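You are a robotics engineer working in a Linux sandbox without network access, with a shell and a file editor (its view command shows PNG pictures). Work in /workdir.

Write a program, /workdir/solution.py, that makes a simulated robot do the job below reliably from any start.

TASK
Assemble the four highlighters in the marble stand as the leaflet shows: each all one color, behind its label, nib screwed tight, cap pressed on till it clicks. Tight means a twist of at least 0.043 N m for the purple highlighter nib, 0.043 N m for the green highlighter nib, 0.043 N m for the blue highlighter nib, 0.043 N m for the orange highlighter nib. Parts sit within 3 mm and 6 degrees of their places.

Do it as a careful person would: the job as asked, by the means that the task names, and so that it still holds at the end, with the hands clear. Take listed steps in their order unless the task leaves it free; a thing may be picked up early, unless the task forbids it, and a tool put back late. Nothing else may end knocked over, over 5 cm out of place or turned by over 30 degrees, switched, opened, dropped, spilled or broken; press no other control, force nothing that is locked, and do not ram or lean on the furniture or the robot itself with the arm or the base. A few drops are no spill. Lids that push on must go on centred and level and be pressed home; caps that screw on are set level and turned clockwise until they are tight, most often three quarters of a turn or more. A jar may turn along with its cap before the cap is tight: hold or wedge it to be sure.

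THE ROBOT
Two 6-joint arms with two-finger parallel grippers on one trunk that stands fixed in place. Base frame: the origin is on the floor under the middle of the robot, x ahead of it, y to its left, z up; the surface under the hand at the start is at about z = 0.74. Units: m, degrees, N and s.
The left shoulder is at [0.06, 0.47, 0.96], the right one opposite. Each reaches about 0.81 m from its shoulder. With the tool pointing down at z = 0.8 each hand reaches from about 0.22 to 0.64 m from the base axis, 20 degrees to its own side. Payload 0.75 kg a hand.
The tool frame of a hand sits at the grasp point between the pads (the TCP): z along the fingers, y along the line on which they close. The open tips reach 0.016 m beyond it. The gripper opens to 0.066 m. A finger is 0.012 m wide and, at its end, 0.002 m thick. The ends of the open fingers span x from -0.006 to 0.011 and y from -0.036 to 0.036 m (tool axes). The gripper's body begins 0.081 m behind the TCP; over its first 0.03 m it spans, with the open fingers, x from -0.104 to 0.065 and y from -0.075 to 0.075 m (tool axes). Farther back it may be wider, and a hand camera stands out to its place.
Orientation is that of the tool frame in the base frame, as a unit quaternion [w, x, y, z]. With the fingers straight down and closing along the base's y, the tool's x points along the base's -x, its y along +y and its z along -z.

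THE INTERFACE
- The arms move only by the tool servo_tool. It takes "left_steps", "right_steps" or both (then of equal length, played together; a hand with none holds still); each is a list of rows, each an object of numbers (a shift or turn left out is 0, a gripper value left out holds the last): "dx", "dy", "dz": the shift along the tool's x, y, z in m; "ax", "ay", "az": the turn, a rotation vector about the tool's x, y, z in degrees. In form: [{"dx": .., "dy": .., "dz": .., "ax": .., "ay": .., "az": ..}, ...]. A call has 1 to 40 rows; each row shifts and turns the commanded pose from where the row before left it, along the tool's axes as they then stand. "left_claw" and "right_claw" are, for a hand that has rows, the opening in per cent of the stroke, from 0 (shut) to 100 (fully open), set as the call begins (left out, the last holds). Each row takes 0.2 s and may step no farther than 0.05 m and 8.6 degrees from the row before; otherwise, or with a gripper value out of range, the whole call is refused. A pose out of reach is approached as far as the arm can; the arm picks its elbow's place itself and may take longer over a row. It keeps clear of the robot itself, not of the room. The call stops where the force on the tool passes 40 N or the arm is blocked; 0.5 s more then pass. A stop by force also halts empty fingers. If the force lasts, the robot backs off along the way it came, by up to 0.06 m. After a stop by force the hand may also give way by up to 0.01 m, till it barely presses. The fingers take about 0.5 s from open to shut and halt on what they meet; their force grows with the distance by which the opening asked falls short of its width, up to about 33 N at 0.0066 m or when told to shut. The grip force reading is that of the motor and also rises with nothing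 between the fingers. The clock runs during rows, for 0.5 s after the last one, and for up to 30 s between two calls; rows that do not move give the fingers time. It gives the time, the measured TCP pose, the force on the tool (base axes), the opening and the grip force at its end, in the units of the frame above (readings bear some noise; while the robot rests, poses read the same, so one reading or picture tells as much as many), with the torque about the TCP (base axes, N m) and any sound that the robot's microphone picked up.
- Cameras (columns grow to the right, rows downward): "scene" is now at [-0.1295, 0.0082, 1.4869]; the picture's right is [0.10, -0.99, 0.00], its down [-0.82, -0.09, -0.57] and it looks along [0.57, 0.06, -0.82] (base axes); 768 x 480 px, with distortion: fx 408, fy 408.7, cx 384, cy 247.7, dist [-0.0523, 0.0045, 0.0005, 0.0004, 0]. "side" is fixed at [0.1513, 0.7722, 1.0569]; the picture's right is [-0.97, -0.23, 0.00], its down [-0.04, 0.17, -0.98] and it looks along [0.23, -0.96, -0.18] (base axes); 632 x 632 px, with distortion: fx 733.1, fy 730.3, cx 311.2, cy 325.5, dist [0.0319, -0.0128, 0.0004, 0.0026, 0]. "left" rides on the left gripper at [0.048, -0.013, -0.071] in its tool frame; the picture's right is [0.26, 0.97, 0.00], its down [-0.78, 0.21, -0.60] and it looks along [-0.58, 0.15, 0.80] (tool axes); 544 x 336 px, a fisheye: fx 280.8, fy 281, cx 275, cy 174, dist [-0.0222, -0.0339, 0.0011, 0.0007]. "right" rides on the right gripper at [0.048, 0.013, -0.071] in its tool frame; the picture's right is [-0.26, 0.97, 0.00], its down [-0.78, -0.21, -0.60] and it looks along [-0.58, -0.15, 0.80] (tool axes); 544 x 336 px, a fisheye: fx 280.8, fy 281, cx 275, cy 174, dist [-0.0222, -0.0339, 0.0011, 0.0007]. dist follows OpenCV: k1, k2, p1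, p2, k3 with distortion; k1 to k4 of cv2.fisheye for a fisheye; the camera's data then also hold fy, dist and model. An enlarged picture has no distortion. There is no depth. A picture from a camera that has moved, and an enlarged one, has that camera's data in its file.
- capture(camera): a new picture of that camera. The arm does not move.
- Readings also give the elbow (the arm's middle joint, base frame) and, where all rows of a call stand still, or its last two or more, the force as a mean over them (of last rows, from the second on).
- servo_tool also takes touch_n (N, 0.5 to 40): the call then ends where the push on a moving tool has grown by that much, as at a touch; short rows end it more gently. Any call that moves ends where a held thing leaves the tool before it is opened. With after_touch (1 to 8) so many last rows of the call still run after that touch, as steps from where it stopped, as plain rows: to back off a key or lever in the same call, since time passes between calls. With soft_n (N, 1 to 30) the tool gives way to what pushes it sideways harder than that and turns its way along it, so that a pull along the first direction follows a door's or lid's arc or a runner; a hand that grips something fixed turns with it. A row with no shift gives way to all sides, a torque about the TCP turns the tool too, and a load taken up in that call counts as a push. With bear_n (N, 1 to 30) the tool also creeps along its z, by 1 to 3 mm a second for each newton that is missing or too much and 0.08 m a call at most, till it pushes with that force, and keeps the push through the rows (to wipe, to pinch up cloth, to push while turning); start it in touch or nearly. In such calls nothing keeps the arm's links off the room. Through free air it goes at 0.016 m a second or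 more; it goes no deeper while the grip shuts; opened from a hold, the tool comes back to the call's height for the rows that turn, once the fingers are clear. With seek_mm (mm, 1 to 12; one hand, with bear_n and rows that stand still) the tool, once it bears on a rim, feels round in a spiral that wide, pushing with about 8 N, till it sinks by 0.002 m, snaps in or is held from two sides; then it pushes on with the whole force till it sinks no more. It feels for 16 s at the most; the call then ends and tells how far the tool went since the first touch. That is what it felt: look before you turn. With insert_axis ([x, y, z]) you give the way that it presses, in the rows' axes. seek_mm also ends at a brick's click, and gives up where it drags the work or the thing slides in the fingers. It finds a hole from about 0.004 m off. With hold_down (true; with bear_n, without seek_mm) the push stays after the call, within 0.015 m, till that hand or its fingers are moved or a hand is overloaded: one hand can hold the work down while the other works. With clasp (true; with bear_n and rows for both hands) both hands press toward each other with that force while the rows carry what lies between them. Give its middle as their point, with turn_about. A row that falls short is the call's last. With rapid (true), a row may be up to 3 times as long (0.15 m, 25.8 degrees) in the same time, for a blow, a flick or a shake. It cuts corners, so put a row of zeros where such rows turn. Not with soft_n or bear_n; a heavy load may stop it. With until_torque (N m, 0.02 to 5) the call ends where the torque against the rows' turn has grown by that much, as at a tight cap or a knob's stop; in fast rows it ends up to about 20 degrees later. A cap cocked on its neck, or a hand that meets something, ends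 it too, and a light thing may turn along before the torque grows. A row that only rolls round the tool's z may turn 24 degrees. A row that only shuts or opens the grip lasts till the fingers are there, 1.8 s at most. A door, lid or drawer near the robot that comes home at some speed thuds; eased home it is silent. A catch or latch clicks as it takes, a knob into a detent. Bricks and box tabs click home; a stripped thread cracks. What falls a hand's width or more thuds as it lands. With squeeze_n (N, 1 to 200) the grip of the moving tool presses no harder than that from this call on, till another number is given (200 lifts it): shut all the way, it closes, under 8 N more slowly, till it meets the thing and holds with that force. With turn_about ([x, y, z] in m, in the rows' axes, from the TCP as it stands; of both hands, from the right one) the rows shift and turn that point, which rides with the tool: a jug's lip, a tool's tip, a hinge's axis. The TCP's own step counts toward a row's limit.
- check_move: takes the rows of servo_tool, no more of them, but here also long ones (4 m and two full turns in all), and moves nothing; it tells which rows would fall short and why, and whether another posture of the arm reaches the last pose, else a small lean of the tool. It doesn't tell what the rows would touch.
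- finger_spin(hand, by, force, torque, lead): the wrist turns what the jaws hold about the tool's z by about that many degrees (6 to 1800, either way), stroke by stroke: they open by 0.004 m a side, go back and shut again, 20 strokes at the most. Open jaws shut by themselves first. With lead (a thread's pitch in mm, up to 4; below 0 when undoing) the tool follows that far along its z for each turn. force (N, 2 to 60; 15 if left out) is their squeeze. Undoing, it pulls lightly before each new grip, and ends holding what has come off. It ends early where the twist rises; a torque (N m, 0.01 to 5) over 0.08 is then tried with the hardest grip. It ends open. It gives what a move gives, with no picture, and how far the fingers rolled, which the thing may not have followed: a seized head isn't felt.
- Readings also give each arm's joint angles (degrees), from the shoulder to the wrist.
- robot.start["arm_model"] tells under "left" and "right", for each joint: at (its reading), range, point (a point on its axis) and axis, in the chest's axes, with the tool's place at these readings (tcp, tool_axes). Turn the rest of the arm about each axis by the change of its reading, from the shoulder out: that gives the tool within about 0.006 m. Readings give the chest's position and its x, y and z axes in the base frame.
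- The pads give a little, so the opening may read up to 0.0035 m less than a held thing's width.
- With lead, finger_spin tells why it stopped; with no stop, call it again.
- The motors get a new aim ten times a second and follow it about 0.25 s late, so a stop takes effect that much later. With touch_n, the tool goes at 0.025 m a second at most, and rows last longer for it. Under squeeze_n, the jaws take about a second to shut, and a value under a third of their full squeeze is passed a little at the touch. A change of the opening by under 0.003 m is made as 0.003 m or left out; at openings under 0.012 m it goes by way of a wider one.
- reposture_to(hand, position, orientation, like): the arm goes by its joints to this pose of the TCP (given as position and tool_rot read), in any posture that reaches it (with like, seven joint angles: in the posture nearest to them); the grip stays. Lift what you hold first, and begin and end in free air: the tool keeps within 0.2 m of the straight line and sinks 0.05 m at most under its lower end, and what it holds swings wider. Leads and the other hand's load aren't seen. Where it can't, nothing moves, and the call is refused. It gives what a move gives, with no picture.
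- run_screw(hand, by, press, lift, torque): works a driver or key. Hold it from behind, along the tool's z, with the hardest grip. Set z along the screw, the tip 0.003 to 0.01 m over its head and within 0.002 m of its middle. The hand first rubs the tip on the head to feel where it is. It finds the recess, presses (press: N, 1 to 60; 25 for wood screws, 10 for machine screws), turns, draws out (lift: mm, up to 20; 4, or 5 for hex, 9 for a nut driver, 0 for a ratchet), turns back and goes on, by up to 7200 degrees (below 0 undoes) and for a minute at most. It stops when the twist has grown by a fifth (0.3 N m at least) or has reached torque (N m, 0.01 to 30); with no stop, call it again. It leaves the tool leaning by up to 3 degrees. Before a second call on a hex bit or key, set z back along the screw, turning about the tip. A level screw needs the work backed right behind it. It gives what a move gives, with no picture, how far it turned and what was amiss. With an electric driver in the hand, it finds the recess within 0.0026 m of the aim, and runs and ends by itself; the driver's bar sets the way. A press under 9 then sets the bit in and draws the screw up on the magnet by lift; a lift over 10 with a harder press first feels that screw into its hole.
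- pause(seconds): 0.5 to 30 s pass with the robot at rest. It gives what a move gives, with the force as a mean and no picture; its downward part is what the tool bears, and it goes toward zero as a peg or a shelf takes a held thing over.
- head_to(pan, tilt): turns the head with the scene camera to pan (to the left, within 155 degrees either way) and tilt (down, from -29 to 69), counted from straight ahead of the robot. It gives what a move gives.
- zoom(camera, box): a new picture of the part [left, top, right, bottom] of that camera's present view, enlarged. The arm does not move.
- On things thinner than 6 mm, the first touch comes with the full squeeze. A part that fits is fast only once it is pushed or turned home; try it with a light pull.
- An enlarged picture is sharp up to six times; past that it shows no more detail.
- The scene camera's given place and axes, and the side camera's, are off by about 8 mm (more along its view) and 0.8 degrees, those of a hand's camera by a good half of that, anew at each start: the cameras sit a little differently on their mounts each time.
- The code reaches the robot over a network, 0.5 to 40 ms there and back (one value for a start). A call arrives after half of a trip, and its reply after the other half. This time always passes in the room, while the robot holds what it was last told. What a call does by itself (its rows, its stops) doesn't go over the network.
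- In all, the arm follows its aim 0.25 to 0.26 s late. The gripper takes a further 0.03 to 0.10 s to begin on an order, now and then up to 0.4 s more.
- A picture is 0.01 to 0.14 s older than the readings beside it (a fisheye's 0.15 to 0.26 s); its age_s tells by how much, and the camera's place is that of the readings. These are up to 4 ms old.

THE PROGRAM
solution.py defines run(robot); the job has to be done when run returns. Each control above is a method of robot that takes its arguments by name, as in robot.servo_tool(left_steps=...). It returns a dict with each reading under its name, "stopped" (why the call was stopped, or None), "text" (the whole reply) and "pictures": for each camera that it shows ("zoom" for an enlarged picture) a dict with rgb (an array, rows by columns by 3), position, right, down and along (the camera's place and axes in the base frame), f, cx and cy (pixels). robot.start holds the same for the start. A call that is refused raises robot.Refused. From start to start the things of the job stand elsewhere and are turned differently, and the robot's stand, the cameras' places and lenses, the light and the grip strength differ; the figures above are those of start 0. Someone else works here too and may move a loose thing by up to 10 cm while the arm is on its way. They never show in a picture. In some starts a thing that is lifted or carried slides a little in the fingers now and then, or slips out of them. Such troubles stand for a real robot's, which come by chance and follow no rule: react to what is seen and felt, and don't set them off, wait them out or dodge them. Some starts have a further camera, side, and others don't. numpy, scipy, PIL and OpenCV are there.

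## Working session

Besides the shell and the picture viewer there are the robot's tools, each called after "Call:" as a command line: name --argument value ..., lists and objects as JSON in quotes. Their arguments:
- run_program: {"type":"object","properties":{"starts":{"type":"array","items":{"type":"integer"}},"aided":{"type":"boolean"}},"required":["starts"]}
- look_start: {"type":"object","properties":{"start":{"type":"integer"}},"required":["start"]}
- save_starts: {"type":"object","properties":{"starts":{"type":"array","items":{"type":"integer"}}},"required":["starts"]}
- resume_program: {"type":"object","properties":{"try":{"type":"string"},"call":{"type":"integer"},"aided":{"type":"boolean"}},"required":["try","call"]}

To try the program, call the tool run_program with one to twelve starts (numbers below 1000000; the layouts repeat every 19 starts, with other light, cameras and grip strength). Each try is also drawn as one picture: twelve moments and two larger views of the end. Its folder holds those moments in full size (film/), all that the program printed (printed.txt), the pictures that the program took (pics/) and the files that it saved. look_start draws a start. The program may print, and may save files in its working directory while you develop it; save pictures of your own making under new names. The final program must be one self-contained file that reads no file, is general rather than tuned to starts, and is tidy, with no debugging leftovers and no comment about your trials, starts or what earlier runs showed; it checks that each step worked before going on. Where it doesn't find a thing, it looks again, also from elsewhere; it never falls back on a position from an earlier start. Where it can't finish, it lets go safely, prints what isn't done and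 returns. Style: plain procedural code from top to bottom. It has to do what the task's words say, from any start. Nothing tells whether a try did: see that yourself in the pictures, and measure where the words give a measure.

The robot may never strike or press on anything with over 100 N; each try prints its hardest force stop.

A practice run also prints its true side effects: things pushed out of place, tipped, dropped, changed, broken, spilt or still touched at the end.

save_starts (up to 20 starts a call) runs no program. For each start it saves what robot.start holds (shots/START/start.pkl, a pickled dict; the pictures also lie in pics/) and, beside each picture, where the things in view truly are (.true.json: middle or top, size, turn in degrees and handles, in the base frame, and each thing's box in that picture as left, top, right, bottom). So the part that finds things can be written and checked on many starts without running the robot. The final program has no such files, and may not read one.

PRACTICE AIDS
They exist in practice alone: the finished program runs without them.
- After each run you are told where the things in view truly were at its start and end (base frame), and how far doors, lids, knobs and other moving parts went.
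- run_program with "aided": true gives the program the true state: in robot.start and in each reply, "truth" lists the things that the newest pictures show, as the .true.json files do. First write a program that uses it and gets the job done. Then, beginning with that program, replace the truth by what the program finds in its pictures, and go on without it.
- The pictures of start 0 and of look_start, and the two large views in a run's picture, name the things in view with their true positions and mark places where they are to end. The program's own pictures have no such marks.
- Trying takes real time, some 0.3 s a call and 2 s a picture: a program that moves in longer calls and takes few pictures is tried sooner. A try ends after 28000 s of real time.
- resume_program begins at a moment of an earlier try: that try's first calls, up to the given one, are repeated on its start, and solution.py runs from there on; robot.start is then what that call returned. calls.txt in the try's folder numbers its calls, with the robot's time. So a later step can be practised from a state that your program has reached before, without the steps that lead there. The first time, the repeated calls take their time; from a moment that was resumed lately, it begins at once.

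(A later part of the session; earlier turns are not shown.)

View /workdir/view/a.png

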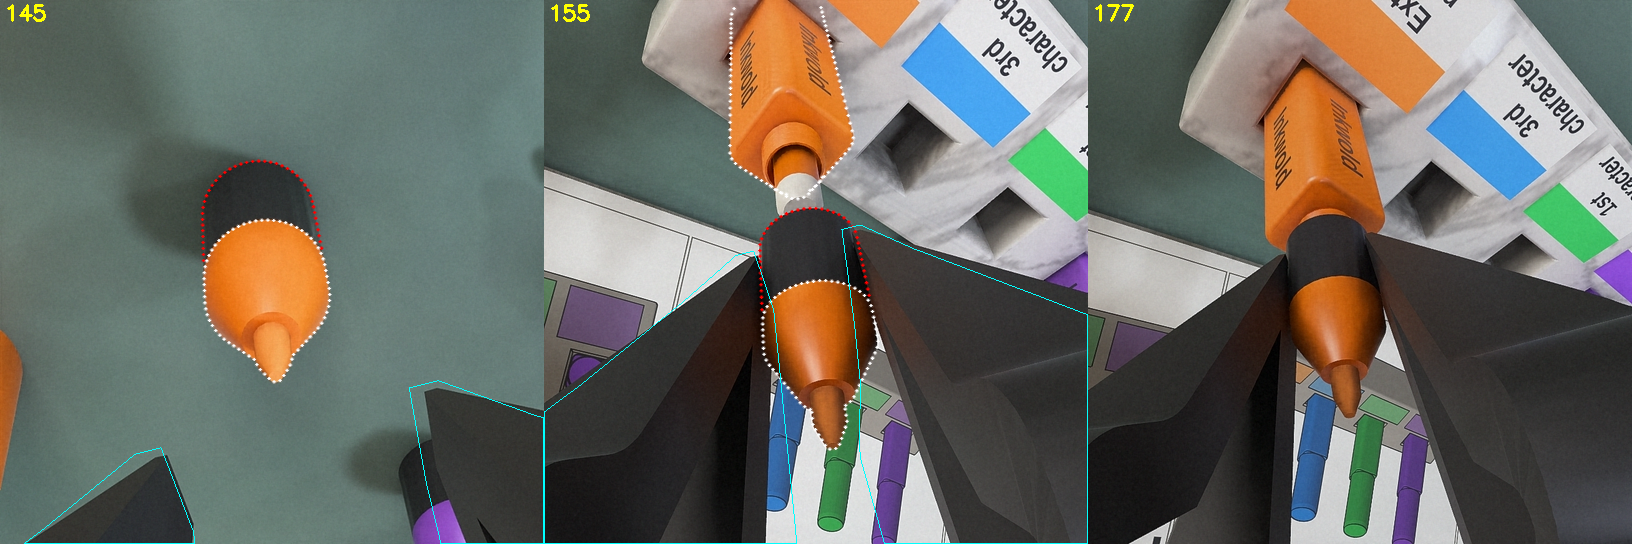

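```bash
cd /workdir; ls; wc -l src/*.py dev/*.py dev/*.sh; cat src/10_core.py src/20_move.py
```

```text
__pycache__
dev
pics
runs
shots
solution.py
src
start0
view
  165 src/10_core.py
  139 src/20_move.py
  107 src/30_cam.py
  150 src/40_cal.py
  126 src/50_parts.py
  143 src/60_plan.py
  108 src/70_act.py
   71 dev/cal1.py
   45 dev/cal2.py
   23 dev/e1.py
   45 dev/e2.py
   33 dev/e3.py
   26 dev/e4.py
   18 dev/e5.py
   24 dev/fromtruth.py
   29 dev/k1.py
   83 dev/lib0.py
    9 dev/lst.py
    9 dev/lst2.py
   47 dev/off.py
   16 dev/plot.py
   32 dev/prof.py
   26 dev/r1.py
   12 dev/shots.py
   60 dev/trace.py
   10 dev/build.sh
    2 dev/last.sh
 1558 total
from types import SimpleNamespace

import cv2
import numpy as np
from scipy.ndimage import gaussian_filter1d
from scipy.optimize import least_squares
from scipy.spatial import ConvexHull
from scipy.spatial.transform import Rotation

MM = 0.001
UP = np.array([0.0, 0.0, 1.0])
HANDS = ("left", "right")
OTHER = {"left": "right", "right": "left"}
SIDE = {"left": 1.0, "right": -1.0}

S = SimpleNamespace()  # all that the program knows about the robot and the table


class Trouble(Exception):
    """A step did not work out; the caller looks again and retries."""


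# ---------------------------------------------------------------- geometry

def unit(v):
    return v / np.maximum(np.linalg.norm(v, axis=-1, keepdims=True), 1e-12)


def wrap(degrees):
    return (degrees + 180.0) % 360.0 - 180.0


def shift(*xyz):
    xyz = np.asarray(xyz[0] if len(xyz) == 1 else xyz, float)
    pose = np.tile(np.eye(4), xyz.shape[:-1] + (1, 1))
    pose[..., :3, 3] = xyz
    return pose


def raised(pose, height):
    return shift(0, 0, height) @ pose


def turn(axis, degrees):
    angle = np.radians(np.asarray(degrees, float))
    i, j = {"x": (1, 2), "y": (2, 0), "z": (0, 1)}[axis]
    pose = np.tile(np.eye(4), angle.shape + (1, 1))
    pose[..., i, i] = pose[..., j, j] = np.cos(angle)
    pose[..., j, i] = np.sin(angle)
    pose[..., i, j] = -np.sin(angle)
    return pose


def twist(six):
    """The pose made of a shift in m and a rotation vector in radians."""
    pose = shift(six[:3])
    pose[:3, :3] = cv2.Rodrigues(np.array(six[3:6], float))[0]
    return pose


def untwist(pose):
    return np.r_[pose[:3, 3], Rotation.from_matrix(pose[:3, :3]).as_rotvec()]


def inv(pose):
    return np.linalg.inv(pose)


def apply(pose, points):
    return np.asarray(points) @ np.swapaxes(pose[..., :3, :3], -1, -2) + (pose[:3, 3] if pose.ndim == 2 else pose[..., None, :3, 3])


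def heading(v):
    return np.degrees(np.arctan2(v[..., 1], v[..., 0]))


def angle_between(a, b):
    return np.degrees(np.arccos(np.clip((unit(a) * unit(b)).sum(-1), -1, 1)))


def pointing(azimuth, tilt):
    """Tool orientation: fingers down, then swung out by tilt toward the azimuth, closing level."""
    return turn("z", azimuth) @ turn("y", 180.0 - np.asarray(tilt, float))


def blend(a, b, share):
    step = untwist(inv(a) @ b)
    return a @ twist(step * share)


# ---------------------------------------------------------------- the arms

SHOULDER = {hand: np.array([0.06, 0.47 * SIDE[hand], 0.96]) for hand in HANDS}
JOINT_SIGN = {"left": np.array([-1, 1, 1, -1, 1, -1.0]), "right": np.ones(6)}
UPPER_ARM = np.array([0.05955, 0.0, 0.3])
FOREARM = 0.3
WRIST_TO_TCP = 0.1997
JOINT_LOW = np.array([-170, -95, 36, -150, 14, -165.0])
JOINT_HIGH = np.array([170, 67, 165, 150, 120, 165.0])
STROKE = 0.0661


def elbow_pose(hand, q):
    return shift(SHOULDER[hand]) @ turn("z", q[..., 0]) @ turn("y", q[..., 1]) @ shift(UPPER_ARM)


def forward(hand, q):
    wrist = elbow_pose(hand, q) @ turn("y", q[..., 2]) @ shift(0, 0, FOREARM)
    return wrist @ turn("z", q[..., 3]) @ turn("y", q[..., 4]) @ turn("z", q[..., 5]) @ shift(0, 0, WRIST_TO_TCP)


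def inverse(hand, pose):
    wrist = pose[..., :3, 3] - WRIST_TO_TCP * pose[..., :3, 2] - SHOULDER[hand]
    upper = np.linalg.norm(UPPER_ARM)
    crook = np.arctan2(UPPER_ARM[0], UPPER_ARM[2])
    bend = np.arccos(np.clip(((wrist ** 2).sum(-1) - upper ** 2 - FOREARM ** 2) / (2 * upper * FOREARM), -1, 1))
    lean = np.arctan2(np.hypot(wrist[..., 0], wrist[..., 1]), wrist[..., 2])
    lean = lean - np.arctan2(FOREARM * np.sin(bend), upper + FOREARM * np.cos(bend))
    rest = turn("y", -np.degrees(lean + bend)) @ turn("z", -heading(wrist)) @ pose
    return np.degrees(np.stack([np.radians(heading(wrist)), lean - crook, bend + crook,
                                np.arctan2(rest[..., 1, 2], rest[..., 0, 2]),
                                np.arccos(np.clip(rest[..., 2, 2], -1, 1)),
                                np.arctan2(rest[..., 2, 1], -rest[..., 2, 0])], -1))


def slack(hand, pose):
    """Degrees left to the nearest joint limit, stretched elbow or straight wrist; below 0 is out of reach."""
    q = inverse(hand, pose) - S.offset[hand]
    return np.minimum(q - JOINT_LOW, JOINT_HIGH - q).min(-1)


def read_pose(hand):
    w, x, y, z = S.reading[hand + "_tool_rot"]
    pose = shift(S.reading[hand + "_position"])
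    pose[:3, :3] = Rotation.from_quat([x, y, z, w]).as_matrix()
    return pose


def read_joints(hand):
    """The joint readings, sharpened with the finer readings of the elbow and the tool."""
    q = np.delete(S.reading[hand + "_joint angles"], 2) * JOINT_SIGN[hand]
    tried = q + np.vstack([np.zeros(6), 0.01 * np.eye(6)])
    tool = forward(hand, tried) - read_pose(hand)
    elbow = elbow_pose(hand, tried)[:, :3, 3] - S.reading[hand + "_elbow"]
    miss = np.c_[tool[:, :3, 3] / 1e-4, elbow / 1e-4, tool[:, :3, :3].reshape(7, 9) / 0.0015, (tried - q) / 0.04]
    return q - np.linalg.lstsq((miss[1:] - miss[0]).T / 0.01, miss[0], rcond=None)[0]


def tool(hand):
    """Where the tool truly is."""
    return forward(hand, read_joints(hand) + S.offset[hand])


def opening(hand):
    return S.reading[hand + "_width"]


def call(name, **arguments):
    try:
        reply = getattr(S.robot, name)(**arguments)
    except S.robot.Refused as refusal:
        raise Trouble(f"{name} was refused: {refusal}")
    if "left_position" in reply:
        S.reading = reply
    return reply


# ---------------------------------------------------------------- moving

# Weight and friction hold each joint back from its command: by about LAG degrees, while it turns
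# down (first row) or up (second row) in angle, plus LAG_PER_REACH for each metre that the arm is stretched out.
LAG = np.array([[-0.13, -0.5, -0.62, -0.1, -0.25, -0.1], [0.13, -0.33, 0.0, 0.25, 0.05, 0.1]])
LAG_PER_REACH = np.array([[0, -3.2, 0, 0, 0, 0], [0, 0, 0, 0, 0, 0]])


def usual_lag(hand, q):
    return LAG + LAG_PER_REACH * np.linalg.norm(forward(hand, q)[:2, 3] - SHOULDER[hand][:2])


def send(commands, **options):
    """Plays commanded poses, one a row, for one hand or both."""
    count = max(len(poses) for poses in commands.values())
    for first in range(0, count, 40):
        steps = {}
        for hand, poses in commands.items():
            rows = steps[hand + "_steps"] = []
            for i in range(first, min(first + 40, count)):
                pose = poses[min(i, len(poses) - 1)]
                step = untwist(inv(S.command[hand]) @ pose)
                rows.append(dict(zip(("dx", "dy", "dz", "ax", "ay", "az"), np.r_[step[:3], np.degrees(step[3:])].tolist())))
                S.command[hand] = pose
        reply = call("servo_tool", **steps, **options)
        short = "out of reach" in reply["text"]
        if reply["stopped"] or short:
            for hand in commands:
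                take_over(hand)
            raise Trouble(reply["stopped"] or "a pose was out of reach")
    return reply


def take_over(hand):
    """Sets the commanded pose, which a stop leaves unknown, to where the arm is."""
    pose = forward(hand, read_joints(hand) + usual_lag(hand, read_joints(hand)).mean(0))
    x, y, z, w = Rotation.from_matrix(pose[:3, :3]).as_quat().tolist()
    call("reposture_to", hand=hand, position=pose[:3, 3].tolist(), orientation=[w, x, y, z], like=list(S.reading[hand + "_joint angles"]))
    S.command[hand] = pose


def commands_for(hand, joints, trust=0.0):
    """Commanded poses that take the arm through these true joint angles; trust is how much of the present lag to keep."""
    at, aims = read_joints(hand), []
    lag = inverse(hand, S.command[hand]) - at
    for q in np.asarray(joints) - S.offset[hand]:
        back, ahead = usual_lag(hand, q)
        lag = np.where(q - at > 0.02, ahead + trust * np.maximum(lag - ahead, 0), np.where(q - at < -0.02, back + trust * np.minimum(lag - back, 0), lag))
        at = np.where(abs(q - at) > 0.02, q, at)
        aims.append(q + lag)
    poses, last = [], S.command[hand]
    for pose in forward(hand, np.array(aims)):
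        step = untwist(inv(last) @ pose)
        parts = int(max(np.linalg.norm(step[:3]) / 0.048, np.degrees(np.linalg.norm(step[3:])) / 8.3)) + 1
        poses += [blend(last, pose, (i + 1) / parts) for i in range(parts)]
        last = pose
    return poses


def joint_line(hand, start, end):
    a, b = inverse(hand, start), inverse(hand, end)
    fine = forward(hand, np.linspace(a, b, 21))
    length = np.linalg.norm(np.diff(fine[:, :3, 3], axis=0), axis=1).max() * 20
    swing = angle_between(np.swapaxes(fine[1:, :3, :3], 1, 2), np.swapaxes(fine[:-1, :3, :3], 1, 2)).max() * 20
    count = int(max(length / 0.04, swing / 7.2, abs(b - a).max() / 9)) + 1
    return a + (b - a) * np.r_[np.arange(1, count) / count, 1 - 0.3 / count, 1][:, None]


def straight_line(hand, start, end, step):
    move = untwist(inv(start) @ end)
    count = int(max(np.linalg.norm(move[:3]) / step, np.degrees(np.linalg.norm(move[3:])) / 5)) + 1
    return inverse(hand, np.array([blend(start, end, (i + 1) / count) for i in range(count)]))


def swing_to(goals):
    """Takes one hand or both to poses through free air, joint by joint."""
    commands = {hand: commands_for(hand, joint_line(hand, tool(hand), pose)) for hand, pose in goals.items()}
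    return send({hand: poses + poses[-1:] * 2 for hand, poses in commands.items()})


def glide(hand, pose, step=0.008, still=0, **options):
    poses = commands_for(hand, straight_line(hand, tool(hand), pose, step))
    return send({hand: poses + poses[-1:] * still}, **options)


def missing(hand, pose, point):
    return apply(pose, point) - apply(tool(hand), point)


def nudge(hand, pose, point, **options):
    """One small step that brings a point of the tool to where it lies at this pose, sparing the joints as far as it can."""
    q = read_joints(hand) + S.offset[hand]
    tried = forward(hand, q + np.vstack([np.zeros(6), 0.01 * np.eye(6)]))
    miss = np.c_[(apply(tried, [point])[:, 0] - apply(pose, point)) / (0.2 * MM), (tried - pose)[:, :3, :3].reshape(7, 9) / 0.014]
    step = np.linalg.lstsq(np.r_[(miss[1:] - miss[0]).T / 0.01, 2 * np.eye(6)], np.r_[miss[0], np.zeros(6)], rcond=None)[0]
    send({hand: commands_for(hand, [q - step], trust=np.array([1, 0, 1, 1, 1, 1]) * 0.8)}, **options)


def sink_to(hand, pose, point, tolerance=MM, tries=3):
    """Comes straight down to a pose in ever shorter steps, which keeps the shoulder's friction on one side."""
    for _ in range(12):
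        miss = missing(hand, pose, point)
        height = -miss[2]
        if height < 1.2 * MM:
            tries -= 1
            if np.linalg.norm(miss[:2]) < tolerance or tries < 0:
                break
        if height > 0.016:
            glide(hand, raised(pose, 0.008), 0.012)
        else:
            nudge(hand, raised(pose, min(max(height - 5 * MM, height / 3 - MM, 0), height - 0.3 * MM)), point)
    return missing(hand, pose, point)


def claw(hand, width):
    return {hand + "_claw": float(np.clip(100 * width / STROKE, 0, 100))}


def set_jaws(hand, width, **options):
    return send({hand: [S.command[hand]]}, **claw(hand, width), **options)


def park_pose(hand):
    return shift(0.30, 0.44 * SIDE[hand], 1.02) @ pointing(-8 * SIDE[hand], 0)


def begin(robot):
    S.robot, S.reading = robot, robot.start
    S.offset = {hand: np.zeros(6) for hand in HANDS}
    S.mount = {hand: np.eye(4) for hand in HANDS}
    S.command = {}
    S.held = {hand: None for hand in HANDS}
    S.lens = {name: robot.start["pictures"][name] for name in HANDS + ("scene",)}
    S.seat = {hand: inv(read_pose(hand)) @ camera_pose(S.lens[hand]) for hand in HANDS}
    S.scene_error = np.eye(4)
    for hand in HANDS:
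        take_over(hand)
```

```bash
cd /workdir; cat src/30_cam.py src/40_cal.py
```

```text
# ---------------------------------------------------------------- pictures

HUES = {"purple": 270.0, "green": 130.0, "blue": 208.0, "orange": 26.0}
PALEST = {"purple": 0.15, "green": 0.32, "blue": 0.28, "orange": 0.32}


def camera_pose(picture):
    pose = shift(picture["position"])
    pose[:3, :3] = Rotation.from_matrix(np.array([picture["right"], picture["down"], picture["along"]]).T).as_matrix()
    return pose


def true_camera(view):
    if view.camera == "scene":
        return view.given @ S.scene_error
    return forward(view.camera, view.joints + S.offset[view.camera]) @ inv(forward(view.camera, view.joints)) @ view.given @ S.mount[view.camera]


def camera_now(camera):
    if camera == "scene":
        return camera_pose(S.lens["scene"]) @ S.scene_error
    return tool(camera) @ S.seat[camera] @ S.mount[camera]


def raw_pixels(camera, points):
    """Where points show in the camera's plain, distorted picture."""
    lens = S.lens[camera]
    local = apply(inv(camera_now(camera)), points)
    off_axis = np.arctan2(np.linalg.norm(local[:, :2], axis=1), local[:, 2])
    radius = off_axis if lens.get("model") == "fisheye" else np.tan(np.minimum(off_axis, 1.0))
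    k = lens.get("dist", (0, 0))
    bent = np.minimum(radius, 1.2)
    radius = radius * (1 + k[0] * bent ** 2 + k[1] * bent ** 4)
    return unit(local[:, :2]) * radius[:, None] * lens["f"] + [lens["cx"], lens["cy"]]


def look(camera, points, margin=10):
    """An enlarged picture that holds the points."""
    height, width = S.lens[camera]["rgb"].shape[:2]
    pixels = raw_pixels(camera, np.asarray(points))
    middle = (pixels.min(0) + pixels.max(0)) / 2
    half = np.maximum(np.ptp(pixels, axis=0) / 2 + margin, np.array([width, height]) / 12)
    low = np.clip(middle - half, 0, [width - 24, height - 24])
    high = np.clip(middle + half, low + 24, [width, height])
    picture = call("zoom", camera=camera, box=[int(v) for v in (*low, *high)])["pictures"]["zoom"]
    view = SimpleNamespace(camera=camera, given=camera_pose(picture), f=picture["f"], maps={},
                           centre=np.array([picture["cx"], picture["cy"]]), rgb=np.asarray(picture["rgb"], np.float32),
                           joints=read_joints(camera) if camera in HANDS else None)
    view.pose = true_camera(view)
    if camera in HANDS:
        view.tool, view.opening = view.pose @ inv(S.seat[camera] @ S.mount[camera]), opening(camera)
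    return view


def project(view, points, pose=None):
    local = apply(inv(view.pose if pose is None else pose), points)
    return local[..., :2] / np.maximum(local[..., 2:], 0.005) * view.f + view.centre


def on_level(view, pixels, height):
    rays = np.c_[(pixels - view.centre) / view.f, np.ones(len(pixels))] @ view.pose[:3, :3].T
    return view.pose[:3, 3] + rays * ((height - view.pose[2, 3]) / np.minimum(rays[:, 2:], -1e-6))


def likeness(view, colour):
    """For each pixel, from 0 to 1, how well it fits one of the four colours, black or white."""
    if colour not in view.maps:
        if "hsv" not in view.maps:
            view.maps["hsv"] = cv2.cvtColor(cv2.GaussianBlur(view.rgb, (0, 0), 0.8) / 255, cv2.COLOR_RGB2HSV)
        hue, saturation, value = np.moveaxis(view.maps["hsv"], -1, 0)
        if colour == "black":
            match = np.clip((0.30 - value) / 0.12, 0, 1) * np.clip((0.075 - saturation * value) / 0.04, 0, 1)
        elif colour == "white":
            match = np.clip((value - 0.3) / 0.15, 0, 1) * np.clip((0.3 - saturation) / 0.12, 0, 1)
        else:
            match = np.clip((30 - abs(wrap(hue - HUES[colour]))) / 12, 0, 1) * np.clip((saturation - PALEST[colour]) / 0.2, 0, 1)
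            match *= np.clip(saturation * value / 0.08 - 0.5, 0, 1)
        view.maps[colour] = match.astype(np.float32)
    return view.maps[colour]


def sample(image, pixels):
    pixels = np.asarray(pixels, np.float32)
    flat = pixels.reshape(-1, pixels.shape[-2], 2)
    values = cv2.remap(image, flat, None, cv2.INTER_LINEAR, borderMode=cv2.BORDER_REPLICATE)
    return values.reshape(pixels.shape[:-1] + image.shape[2:])


def in_picture(view, pixels, margin=4):
    return ((pixels > margin) & (pixels < np.array(view.rgb.shape[1::-1]) - 1 - margin)).all(-1)


def find_edges(view, colour, pixels, normals, reach):
    """Along each normal, the sharp edge where the colour ends, and whether there is one."""
    offsets = np.arange(-reach - 5, reach + 5.01, 0.5)
    lines = pixels[:, None] + normals[:, None] * offsets[:, None]
    match = gaussian_filter1d(sample(likeness(view, colour), lines), 2, axis=1)
    slope = np.linalg.norm(gaussian_filter1d(sample(view.rgb, lines), 1.5, axis=1, order=1), axis=2)
    before, top, after = slope[:, 9:-11], slope[:, 10:-10], slope[:, 11:-9]
    drop = match[:, 4:-16] - match[:, 16:-4]
    score = drop * np.sqrt(top) * ((top >= before) & (top > after)) * (1 - 0.3 * (offsets[10:-10] / reach) ** 2)
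    best = np.arange(len(pixels)), score.argmax(1)
    between = 0.25 * (before - after)[best] / np.minimum(before - 2 * top + after, -1e-9)[best]
    found = pixels + normals * (offsets[10:-10][best[1]] + np.clip(between, -0.5, 0.5))[:, None]
    return found, (score[best] > 0) & (drop[best] > 0.25) & in_picture(view, found)


# ---------------------------------------------------------------- the stand, and calibrating on its labels

TABLE_Z = 0.74
STAND_SIZE = np.array([0.216, 0.080, 0.036])
SLOT_X = 0.052 * (np.arange(4) - 1.5)
SOCKET_Y = 0.016
BAND_Y, BAND_HALF = -0.0102, np.array([0.022, 0.0072])
CORNERS = np.array([[-1, -1], [1, -1], [1, 1], [-1, 1.0]])


def band_points(slot, grow=0.0):
    """Points round the colour band of a label and their outward directions, in the frame of the stand's top."""
    across = [(t, s, 0, s) for t in np.linspace(-0.9, 0.9, 14) for s in (-1, 1)]
    ends = [(s, t, s, 0) for t in np.linspace(-0.7, 0.7, 6) for s in (-1, 1)]
    table = np.array(across + ends, float)
    flat = table[:, :2] * BAND_HALF + table[:, 2:] * grow + [SLOT_X[slot], BAND_Y]
    return np.c_[flat, np.zeros(len(flat))], np.c_[table[:, 2:], np.zeros(len(flat))]


def band_corners(stand):
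    return apply(stand, [[x * 0.102, BAND_Y + y * 0.01, 0] for x, y in CORNERS])


def band_contrast(view, poses, slot, colour):
    inside, outside = (sample(likeness(view, colour), project(view, apply(poses, band_points(slot, grow)[0]))).mean(-1)
                       for grow in (-3 * MM, 3 * MM))
    return inside - outside


def find_stand(view):
    """The stand's rough pose and its labels' colours, from the row of four colour bands."""
    guesses = []
    for colour in HUES:
        for outline in cv2.findContours((likeness(view, colour) > 0.5).astype(np.uint8), cv2.RETR_EXTERNAL, cv2.CHAIN_APPROX_NONE)[0]:
            flat = on_level(view, outline[:, 0].astype(float), TABLE_Z + STAND_SIZE[2])[:, :2] / MM
            middle, (a, b), angle = cv2.minAreaRect(flat.astype(np.float32))
            if 36 < max(a, b) < 52 and 9 < min(a, b) < 20:
                for yaw in angle + (90 if b > a else 0) + np.r_[-6:7:1.5, 174:187:1.5]:
                    band = shift(middle[0] * MM, middle[1] * MM, TABLE_Z + STAND_SIZE[2]) @ turn("z", yaw)
                    guesses += [band @ shift(-x, -BAND_Y, 0) for x in SLOT_X]
    if not guesses:
        raise Trouble("the stand's labels are not in view")
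    guesses = np.array(guesses)
    contrast = np.array([[band_contrast(view, guesses, slot, colour) for colour in HUES] for slot in range(4)])
    marble = sample(likeness(view, "white"), project(view, apply(guesses, [[x, 0.034, 0] for x in np.linspace(-0.1, 0.1, 20)])))
    best = np.argmax(contrast.max(1).sum(0) + 0.5 * marble.mean(-1))
    colours = [list(HUES)[i] for i in contrast[:, :, best].argmax(1)]
    if len(set(colours)) < 4 or contrast[:, :, best].max(1).sum() < 2.2:
        raise Trouble("the stand's labels are not clear")
    return guesses[best], colours


def band_edges(view, stand, search):
    """Finds the label edges in one picture, up to `search` degrees off; gives stand points, pixels and normals."""
    distance = np.linalg.norm(stand[:3, 3] - view.pose[:3, 3])
    steps = np.arange(-np.radians(search) * distance, np.radians(search) * distance, 2 * MM)
    across = unit(np.cross(stand[:3, 3] - view.pose[:3, 3], UP))
    axes = np.array([across, unit(np.cross(stand[:3, 3] - view.pose[:3, 3], across))])
    poses = shift(np.stack(np.meshgrid(steps, steps), -1).reshape(-1, 2) @ axes) @ stand
    stand = poses[np.argmax(sum(band_contrast(view, poses, slot, colour) for slot, colour in enumerate(S.labels)))]
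    for reach in (14, 12, 8, 5, 3, 3):
        seen = []
        for slot, colour in enumerate(S.labels):
            points, outward = band_points(slot)
            pixels = project(view, apply(stand, points))
            along = unit(project(view, apply(stand, points + np.cross(UP, outward) * 1e-4)) - pixels)
            normals = along[:, ::-1] * [-1, 1]
            found, good = find_edges(view, colour, pixels, normals, reach)
            good &= sample(likeness(view, "white"), found + 3 * normals) > 0.5
            seen.append((points[good], found[good], normals[good]))
        points, found, normals = (np.concatenate(column) for column in zip(*seen))
        if len(points) < 60:
            return None
        miss = lambda x: np.r_[((project(view, apply(stand @ twist(x), points)) - found) * normals).sum(1), x[3:] * reach * 2]
        fit = least_squares(miss, np.zeros(6), loss="soft_l1", f_scale=reach / 10, x_scale=[0.2] * 3 + [1] * 3, max_nfev=12)
        stand = stand @ twist(fit.x)
    good = abs(fit.fun[:-3]) < 0.6
    return (points[good], found[good], normals[good]) if good.sum() > 60 else None


def viewing_poses(hand, count):
    """Tool poses with well-mixed joint angles, from which the hand's camera sees the labels."""
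    labels = S.stand[:3, 3]
    azimuth, tilt, roll, off_axis, distance = np.random.default_rng(1).uniform([-80, -10, -50, 8, 0.15], [80, 55, 50, 28, 0.30], (4000, 5)).T
    frames = pointing(heading(labels - SHOULDER[hand]) + azimuth, tilt) @ turn("z", roll)
    sight = (frames @ turn("y", -off_axis))[:, :3, 2]
    tools = shift(labels - sight * distance[:, None] - (frames @ S.seat[hand])[:, :3, 3]) @ frames
    lowest = apply(tools, [[0.07, 0, -0.07], [0, 0.04, 0.016], [0, -0.04, 0.016], [0, 0.08, -0.09], [0, -0.08, -0.09]])[..., 2].min(1)
    tools = tools[(slack(hand, tools) > 6) & (lowest > TABLE_Z + 0.13) & (tools[:, 0, 3] < labels[0] + 0.02) & (tools[:, 0, 3] > 0.29)]
    joints = inverse(hand, tools)
    modest = (abs(joints[:, 3]) < 70) & (joints[:, 4] > 28)
    tools, joints = tools[modest], joints[modest] * [2, 2, 2, 1, 1, 0.7]
    chosen = [np.argmax(joints[:, 4])]
    while len(chosen) < count:
        chosen.append(np.argmax(np.linalg.norm(joints[:, None] - joints[chosen], axis=2).min(1)))
    tour = [chosen.pop(0)]
    while chosen:
        tour.append(chosen.pop(np.argmin(abs(joints[chosen] - joints[tour[-1]]).max(1))))
    return tools[tour]


def solve_calibration(sightings):
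    """Joint offsets, camera seats and the stand's place that together explain all the label edges."""
    rough = S.stand
    spread = np.r_[np.tile(np.r_[0.5, 0.5, 0.5, 2, 2, 2, [4 * MM] * 3, [0.008] * 3], 2), [8 * MM] * 3, [0.014] * 3, 0.05, 0.05, 0.01, 0.1]

    def misses(x):
        x = x * spread
        for i, hand in enumerate(HANDS):
            S.offset[hand], S.mount[hand] = x[12 * i:12 * i + 6], twist(x[12 * i + 6:12 * i + 12])
        S.scene_error = twist(x[24:30])
        S.stand = rough @ shift(x[30:33]) @ turn("z", np.degrees(x[33]))
        return [((project(view, apply(S.stand, points), true_camera(view)) - found) * normals).sum(1) / view.f
                for view, (points, found, normals) in sightings]

    weights = []
    for view, (points, found, normals) in sightings:
        local = apply(inv(view.pose) @ rough, points)
        jitter = np.array([((project(view, apply(twist(e), local), np.eye(4)) - project(view, local, np.eye(4))) * normals).sum(1) / view.f
                           for e in np.diag([0.25 * MM] * 3 + [0.001] * 3)]).T
        basis, sizes, _ = np.linalg.svd(jitter * (view.camera in HANDS) + jitter * 1e-3, full_matrices=False)
        weights.append(basis.T / np.hypot(sizes, 0.3 / view.f)[:, None])
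    weighted = lambda x: np.concatenate([w @ m for w, m in zip(weights, misses(x))] + [x])
    fit = least_squares(weighted, np.zeros(len(spread)), max_nfev=15)
    fit = least_squares(weighted, fit.x, loss="soft_l1", f_scale=2.0, max_nfev=15)
    return np.linalg.norm(weighted(fit.x)[:6 * len(sightings)].reshape(-1, 6), axis=1)


def table_corners():
    return np.array([[x, y, TABLE_Z + z] for x, z in ((0.23, 0), (0.68, 0.05)) for y in (-0.40, 0.42)])


def calibrate():
    swing_to({hand: park_pose(hand) for hand in HANDS})
    call("head_to", pan=0, tilt=50)
    S.lens["scene"] = call("capture", camera="scene")["pictures"]["scene"]
    S.stand, S.labels = find_stand(look("scene", table_corners()))
    view = look("scene", band_corners(S.stand))
    sightings = [(view, band_edges(view, S.stand, 0.5))]
    for hand in HANDS:
        for pose in viewing_poses(hand, 10):
            swing_to({hand: pose})
            view = look(hand, band_corners(S.stand), margin=28)
            sightings.append((view, band_edges(view, S.stand, 7)))
        swing_to({hand: park_pose(hand)})
    sightings = [s for s in sightings if s[1]]
    misfit = solve_calibration(sightings)
    log("calibration", len(sightings), misfit.round(1), S.offset, [untwist(S.mount[h]) for h in HANDS], untwist(S.stand), untwist(S.scene_error))
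```

```bash
cd /workdir; cat src/50_parts.py src/60_plan.py
```

```text
# ---------------------------------------------------------------- shapes, and fitting them to pictures

# Convex pieces from the lower end up: paint (None for the part's colour), half length of the flat
# sides, and the profile as (half width, height), all in mm.
SHAPES = {
    "barrel": [(None, 6.9, [(9.7, 0), (10.6, 0.4), (11, 1.3), (11, 76.7), (10.6, 77.6), (9.7, 78)]), (None, 0, [(6.6, 78), (6.6, 85.5), (6.2, 86)])],
    "cartridge": [("white", 0, [(3.3, 0), (4.5, 1.7), (4.5, 5.8)]), (None, 0, [(4.5, 5.8), (4.5, 68.2)]), ("white", 0, [(4.5, 68.2), (4.5, 72.3), (3.3, 74)])],
    "nib": [("black", 0, [(9.1, 0), (9.1, 18)]), (None, 0, [(9.1, 18), (9.1, 23.8), (4.2, 33)]), (None, 0, [(2.45, 33), (2.45, 37.8), (0.9, 41.5)])],
    "cap": [(None, 0, [(11.35, 0), (11.35, 46.6), (6, 47.8)])],
}
KINDS = tuple(SHAPES)
LENGTH = {kind: pieces[-1][2][-1][1] * MM for kind, pieces in SHAPES.items()}
RADIUS = {kind: max(r for piece in pieces for r, _ in piece[2]) * MM for kind, pieces in SHAPES.items()}
PAINTS = (*HUES, "black", "white")
FINGER = np.array([(16.5, -2.5, 8, 1.8), (0, -9.5, 10, 8.5), (-20, -18, 13, 17), (-35, -24, 17, 21), (-50, -29, 25, 22), (-72, -24, 19, 23)]) * MM


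def piece_points(flat, profile, count=64):
    angles = (np.arange(count) + 0.5) * 2 * np.pi / count
    around = np.c_[np.cos(angles), np.sin(angles)]
    return np.vstack([np.c_[flat * np.sign(around) + (r - flat) * around, np.full(count, z)] for r, z in profile]) * MM


MESHES = {kind: [piece_points(flat, profile) for _, flat, profile in pieces] for kind, pieces in SHAPES.items()}


def box_points(low, high):
    return np.array([[x, y, z] for x in (low[0], high[0]) for y in (low[1], high[1]) for z in (low[2], high[2])])


def part_box(kind, pose, grow=0.0):
    r = RADIUS[kind] + grow
    return apply(pose, box_points([-r, -r, -grow], [r, r, LENGTH[kind] + grow]))


def middle(kind, pose):
    return pose[..., :3, 3] + pose[..., :3, 2] * LENGTH[kind] / 2


def pieces_of(view, part, pose):
    """A part's pieces as (paint, points), the farthest from the camera first."""
    eye = apply(inv(pose), view.pose[:3, 3])[2]
    pieces = [(paint or part.colour, mesh) for (paint, _, _), mesh in zip(SHAPES[part.kind], MESHES[part.kind])]
    return sorted(pieces, key=lambda piece: -max(piece[1][0, 2] - eye, eye - piece[1][-1, 2]))


def fill(image, pixels, value, corner=(0, 0)):
    hull = cv2.convexHull(np.clip(pixels - corner, -8000, 8000).astype(np.float32))
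    cv2.fillConvexPoly(image, np.round(hull * 8).astype(np.int32), value, shift=3)


def finger_mask(view, held):
    """The pixels where the camera's own fingers may hide something, or hide the thing they hold."""
    mask = np.zeros(view.rgb.shape[:2], np.uint8)
    if view.camera in HANDS:
        eye = apply(inv(view.tool), view.pose[:3, 3])
        for side in (-1, 1):
            if not held or side * eye[1] > view.opening / 2 - MM:
                rings = [box_points([x0 - MM, side * (view.opening / 2 - 0.5 * MM), z], [x1 + MM, side * (view.opening / 2 + thick + MM), z + MM])
                         for z, x0, x1, thick in FINGER[:5]]
                for a, b in zip(rings, rings[1:]):
                    fill(mask, project(view, apply(view.tool, np.vstack([a, b]))), 1)
    return mask


def outline(view, part, pose, others):
    """Points on the part's visible edges in a picture: for each paint, the points and the outward normals."""
    drawing = np.zeros(view.rgb.shape[:2], np.uint8)
    near = lambda thing: -np.linalg.norm(middle(thing[0].kind, thing[1])[:2] - view.pose[:2, 3])
    own = []
    for thing, at in sorted([(other, other.pose) for other in others] + [(part, pose)], key=near):
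        if apply(inv(view.pose), middle(thing.kind, at))[2] > 0.03:
            for paint, mesh in pieces_of(view, thing, at):
                pixels = project(view, apply(at, mesh))
                label = PAINTS.index(paint) + (11 if thing is part else 1)
                fill(drawing, pixels, label)
                if thing is part:
                    own.append((paint, label, mesh, pixels))
    edges = []
    for paint, label, mesh, pixels in own:
        loop = cv2.convexHull(pixels.astype(np.float32), returnPoints=False)[:, 0]
        loop = np.r_[loop, loop[0]]
        run = np.r_[0, np.cumsum(np.linalg.norm(np.diff(pixels[loop], axis=0), axis=1))]
        at = np.linspace(0, run[-1], int(np.clip(run[-1] / 6, 24, 140)), endpoint=False)
        points = np.stack([np.interp(at, run, mesh[loop, i]) for i in range(3)], 1)
        normals = unit(np.diff(pixels[loop], axis=0)[np.searchsorted(run, at, "right") - 1])[:, ::-1] * [1, -1]
        spots = project(view, apply(pose, points))
        inside, outside = (np.clip(np.round(spots + step * normals).astype(int), 0, np.array(drawing.shape[::-1]) - 1) for step in (-2, 3))
        seen = in_picture(view, spots) & (drawing[inside[:, 1], inside[:, 0]] == label) & (drawing[outside[:, 1], outside[:, 0]] % 10 != label % 10)
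        edges.append((paint, points[seen], normals[seen]))
    return edges


def fit_part(views, part, pose, frame, spread, others=(), held=False):
    """Moves a pose, as far as `spread` allows along and about the axes of `frame`, till the part's edges fit the pictures.

    Gives the pose and the share of the visible edges that were found where they belong."""
    pivot = shift(middle(part.kind, pose)) @ frame
    spread = np.r_[np.array(spread[:3]) * MM, np.radians(spread[3:])]
    moved = lambda x: pivot @ twist(x * spread) @ inv(pivot) @ pose
    masks = [finger_mask(view, held).astype(np.float32) for view in views]
    scales = [view.f * MM / np.linalg.norm(pivot[:3, 3] - view.pose[:3, 3]) for view in views]
    x, share = np.zeros(6), 0.0
    for reach in (4, 3, 2, 1.2, 0.6, 0.4):
        sights = []
        for view, mask, scale in zip(views, masks, scales):
            for paint, points, normals in outline(view, part, moved(x), others):
                if len(points):
                    pixels = project(view, apply(moved(x), points))
                    found, good = find_edges(view, paint, pixels, normals, max(round(reach * scale), 2))
                    clear = sample(mask, pixels) + sample(mask, found + 2 * normals) * good == 0
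                    sights.append((view, points[clear], found[clear], normals[clear], good[clear], max(0.08 * scale, 0.4), paint))
        if sum(sight[4].sum() for sight in sights) < 20:
            return moved(x), 0.0
        misses = lambda x: np.concatenate([((project(view, apply(moved(x), points)) - found) * normals).sum(1)[good] / noise
                                           for view, points, found, normals, good, noise, _ in sights])
        for _ in range(4):
            miss = misses(x)
            slopes = np.array([misses(x + step) - miss for step in 1e-4 * np.eye(6)]).T / 1e-4
            weights = 0.05 / (1 + (miss / (3 * reach)) ** 2) / max(reach, 1) ** 2
            x = x - np.linalg.solve(slopes.T * weights @ slopes + np.eye(6), slopes.T @ (weights * miss) + x)
        coloured = np.concatenate([np.full(sight[4].sum(), sight[6] in HUES) for sight in sights])
        share = (abs(misses(x)[coloured]) < 3.5).sum() / max(sum(len(sight[4]) for sight in sights if sight[6] in HUES), 40)
    return moved(x), share


# ---------------------------------------------------------------- free room, and choosing grips

VOXEL = 3 * MM
ROOM_LOW = np.array([0.12, -0.48, TABLE_Z])
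ROOM_SHAPE = np.array([220, 350, 84])
ROOMY = 60 * MM
RACK_SIZE = np.array([0.172, 0.040, 0.028])
PAD = np.array([1, 0, 9]) * MM
GRIP_HEIGHT = {"barrel": 62 * MM, "cartridge": 54 * MM, "nib": 15 * MM, "cap": 30 * MM}
TILTS = np.arange(-135, 136, 7.5)
AZIMUTHS = np.arange(0, 360, 7.5)
LYING = turn("y", 90)


def gap_for(kind):
    """The jaws' opening on the way to a part."""
    return 2 * RADIUS[kind] + 13 * MM


def gripper_balls(hand, width):
    """The gripper as balls (x, y, z, radius) in the tool's frame."""
    balls = [(0, y, -86, 17) for y in range(-62, 63, 15)] + [(-2, 0, -115, 30), (0, 0, -150, 38), (0, 0, -190, 38)]
    balls += [(-80, -8, -108, 24), (-80, 8, -108, 24), (-50, 0, -112, 15), (54, -14 * SIDE[hand], -80, 13), (32, -14 * SIDE[hand], -82, 8)]
    balls = [np.array(ball) * MM for ball in balls]
    for z in np.array([16.5, 9, 0, -10, -21, -33, -46, -58, -70]) * MM:
        x0, x1, thick = (np.interp(-z, -FINGER[:, 0], FINGER[:, i]) for i in (1, 2, 3))
        for x in np.linspace(x0, x1, int((x1 - x0) / 0.016) + 2):
            balls += [(x, side * (width / 2 + y), z, 0) for side in (-1, 1) for y in (0, thick)]
    return np.array(balls)


def carve(room, pose, half, corner=0.0):
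    """Enters a box with rounded upright edges, centred on the pose, into the grid of distances."""
    ends = (apply(pose, box_points(-half, half)) - ROOM_LOW) / VOXEL
    low = np.clip(ends.min(0) - ROOMY / VOXEL, 0, ROOM_SHAPE).astype(int)
    high = np.clip(ends.max(0) + ROOMY / VOXEL, 0, ROOM_SHAPE).astype(int)
    window = tuple(slice(a, b) for a, b in zip(low, high))
    beyond = abs(apply(inv(pose), np.moveaxis(np.mgrid[window], 0, -1) * VOXEL + ROOM_LOW)) - half
    across = np.linalg.norm(np.maximum(beyond[..., :2] + corner, 0), axis=-1) - corner
    room[window] = np.minimum(room[window], np.hypot(np.maximum(across, 0), np.maximum(beyond[..., 2], 0)))


def free_room(without=()):
    """For each grid point, the distance to the nearest thing."""
    room = S.fixtures.copy()
    for part in S.parts.values():
        if part.pose is not None and part not in without:
            r, length = RADIUS[part.kind], LENGTH[part.kind]
            carve(room, part.pose @ shift(0, 0, length / 2), np.array([r, r, length / 2]), r - SHAPES[part.kind][0][1] * MM)
    return room


def distance_in(room, points):
    cells = np.clip(np.round((points - ROOM_LOW) / VOXEL).astype(np.int32), 0, ROOM_SHAPE - 1)
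    return room[cells[..., 0], cells[..., 1], cells[..., 2]]


def clearance(room, hand, tools, width):
    """How far the gripper stays from things; the fingertips may come down to the table."""
    balls = gripper_balls(hand, width)
    points = apply(tools, balls[:, :3])
    over_table = points[..., 2] - TABLE_Z + np.where(balls[:, 2] > -5 * MM, 9 * MM, 0)
    return (np.minimum(distance_in(room, points), over_table) - balls[:, 3]).min(-1)


def grip(kind, azimuth, tilt):
    """The tool's pose in the frame of the part that it grips."""
    return shift(0, 0, GRIP_HEIGHT[kind]) @ pointing(azimuth, tilt) @ shift(-PAD)


def is_upright(pose):
    return pose[2, 2] > 0.7


def merits(room, hand, kind, poses, least_tilt=-180):
    """For each pose of a part, tilt and azimuth, how easy that grip is: about 1 at best, below 0 if it can't be done."""
    poses = np.asarray(poses)
    grips = grip(kind, *np.meshgrid(AZIMUTHS, TILTS))
    sensible = np.einsum("pi,tai->pta", poses[:, 2, :3], grips[..., :3, 2]) < -0.25
    sensible &= abs(np.einsum("pi,tai->pta", poses[:, 2, :3], grips[..., :3, 1])) < 0.06
    sensible &= (TILTS >= least_tilt)[:, None] & (AZIMUTHS % (90 if kind == "barrel" else 7.5 if len(poses) < 9 else 15) == 0)
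    p, t, a = np.nonzero(sensible)
    tools = poses[p] @ grips[t, a]
    spare = np.minimum(slack(hand, tools), slack(hand, shift(0, 0, 0.07) @ tools) + 2)
    fits = spare > 0
    tools, spare = tools[fits], spare[fits]
    gaps = np.minimum(*(clearance(room, hand, shift(0, 0, up) @ tools, gap_for(kind)) for up in (0, 0.02)))
    joints = inverse(hand, tools)
    merit = np.full(sensible.shape, -9.0)
    merit[p[fits], t[fits], a[fits]] = (np.tanh(np.minimum(spare / 9, gaps / (9 * MM))) + 0.1 * np.tanh(spare / 25) + 0.1 * np.tanh(gaps / 0.02)
                                        - 0.2 * (abs(joints[:, 3]) / 120) ** 2 - 0.1 * (joints[:, 5] / 160) ** 2 - 0.1 * tools[:, 2, 0] ** 4)
    return merit


def resting_places(room, kind):
    """Poses on bare table, far from other things, in which a part can be put down to be gripped anew."""
    spots = S.bare[np.linalg.norm(S.bare[:, None, :2] - np.array(list(SHOULDER.values()))[:, :2], axis=2).min(1) < 0.62]
    space = np.minimum(*(distance_in(room, spots + up * UP) for up in (0.01, 0.04))) - 0.05 * abs(spots[:, 1])
    poses = []
    for _ in range(26):
        best = np.argmax(space)
        if space[best] > 22 * MM:
            spot = shift(spots[best])
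            if kind != "cartridge":
                poses += [spot @ turn("z", yaw) for yaw in (range(0, 90, 15) if kind == "barrel" else [0])]
            if kind != "barrel" and distance_in(room, spots[best] + 0.01 * UP) > LENGTH[kind] / 2 + 16 * MM:
                poses += [spot @ shift(0, 0, RADIUS[kind]) @ turn("z", yaw) @ LYING @ shift(0, 0, -LENGTH[kind] / 2) for yaw in range(0, 360, 20)]
        space[np.linalg.norm(spots - spots[best], axis=1) < 0.035] = -1
    return poses


def plan(part, goal, stack):
    """The next leg of a part's way to its goal: hand, tilt, azimuth to take it at, pose to bring it to, azimuth there."""
    room, kind = free_room(without=[part]), part.kind
    near_goal = free_room(without=[part] + stack)
    take = np.array([merits(room, hand, kind, [part.pose])[0] for hand in HANDS])
    fit = np.array([merits(near_goal, hand, kind, [goal], 14)[0] for hand in HANDS])
    if kind == "nib":
        fit = np.min([np.roll(fit, i, axis=2) + 0.04 * i for i in range(5)], 0)
    take = take - part.failed
    worth = fit.max(2)
    direct = np.minimum(take.max(2), worth) + 0.1 * (take.max(2) + worth)
    rests = resting_places(room, kind) if direct.max() < 0.8 else []
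    if rests:
        there = np.array([merits(room, hand, kind, rests) for hand in HANDS]).swapaxes(0, 1)
        toll = np.array([0.25 if is_upright(rest) else 0.3 for rest in rests]) + 0.2 * (kind == "cartridge")
        for _ in range(2):
            onward = np.minimum(there.max(3), worth).max((1, 2))
            via = np.minimum(there.max(3), onward[:, None, None]) - toll[:, None, None]
            worth = np.maximum(worth, via.max(0))
        relayed = np.minimum(via, take.max(2) - toll[:, None, None]) + 0.1 * (take.max(2) + via)
        if relayed.max() > direct.max():
            r, h, t = np.unravel_index(relayed.argmax(), relayed.shape)
            if min(take[h, t].max(), there[r, h, t].max()) > 0:
                return SimpleNamespace(hand=HANDS[h], tilt=TILTS[t], take=AZIMUTHS[take[h, t].argmax()], pose=rests[r],
                                       put=AZIMUTHS[there[r, h, t].argmax()], final=False, merit=relayed.max())
    h, t = np.unravel_index(direct.argmax(), direct.shape)
    if min(take[h, t].max(), fit[h, t].max()) <= 0:
        raise Trouble("no grip has room")
    return SimpleNamespace(hand=HANDS[h], tilt=TILTS[t], take=AZIMUTHS[take[h, t].argmax()], pose=goal,
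                           put=AZIMUTHS[fit[h, t].argmax()], final=True, merit=direct.max())
```

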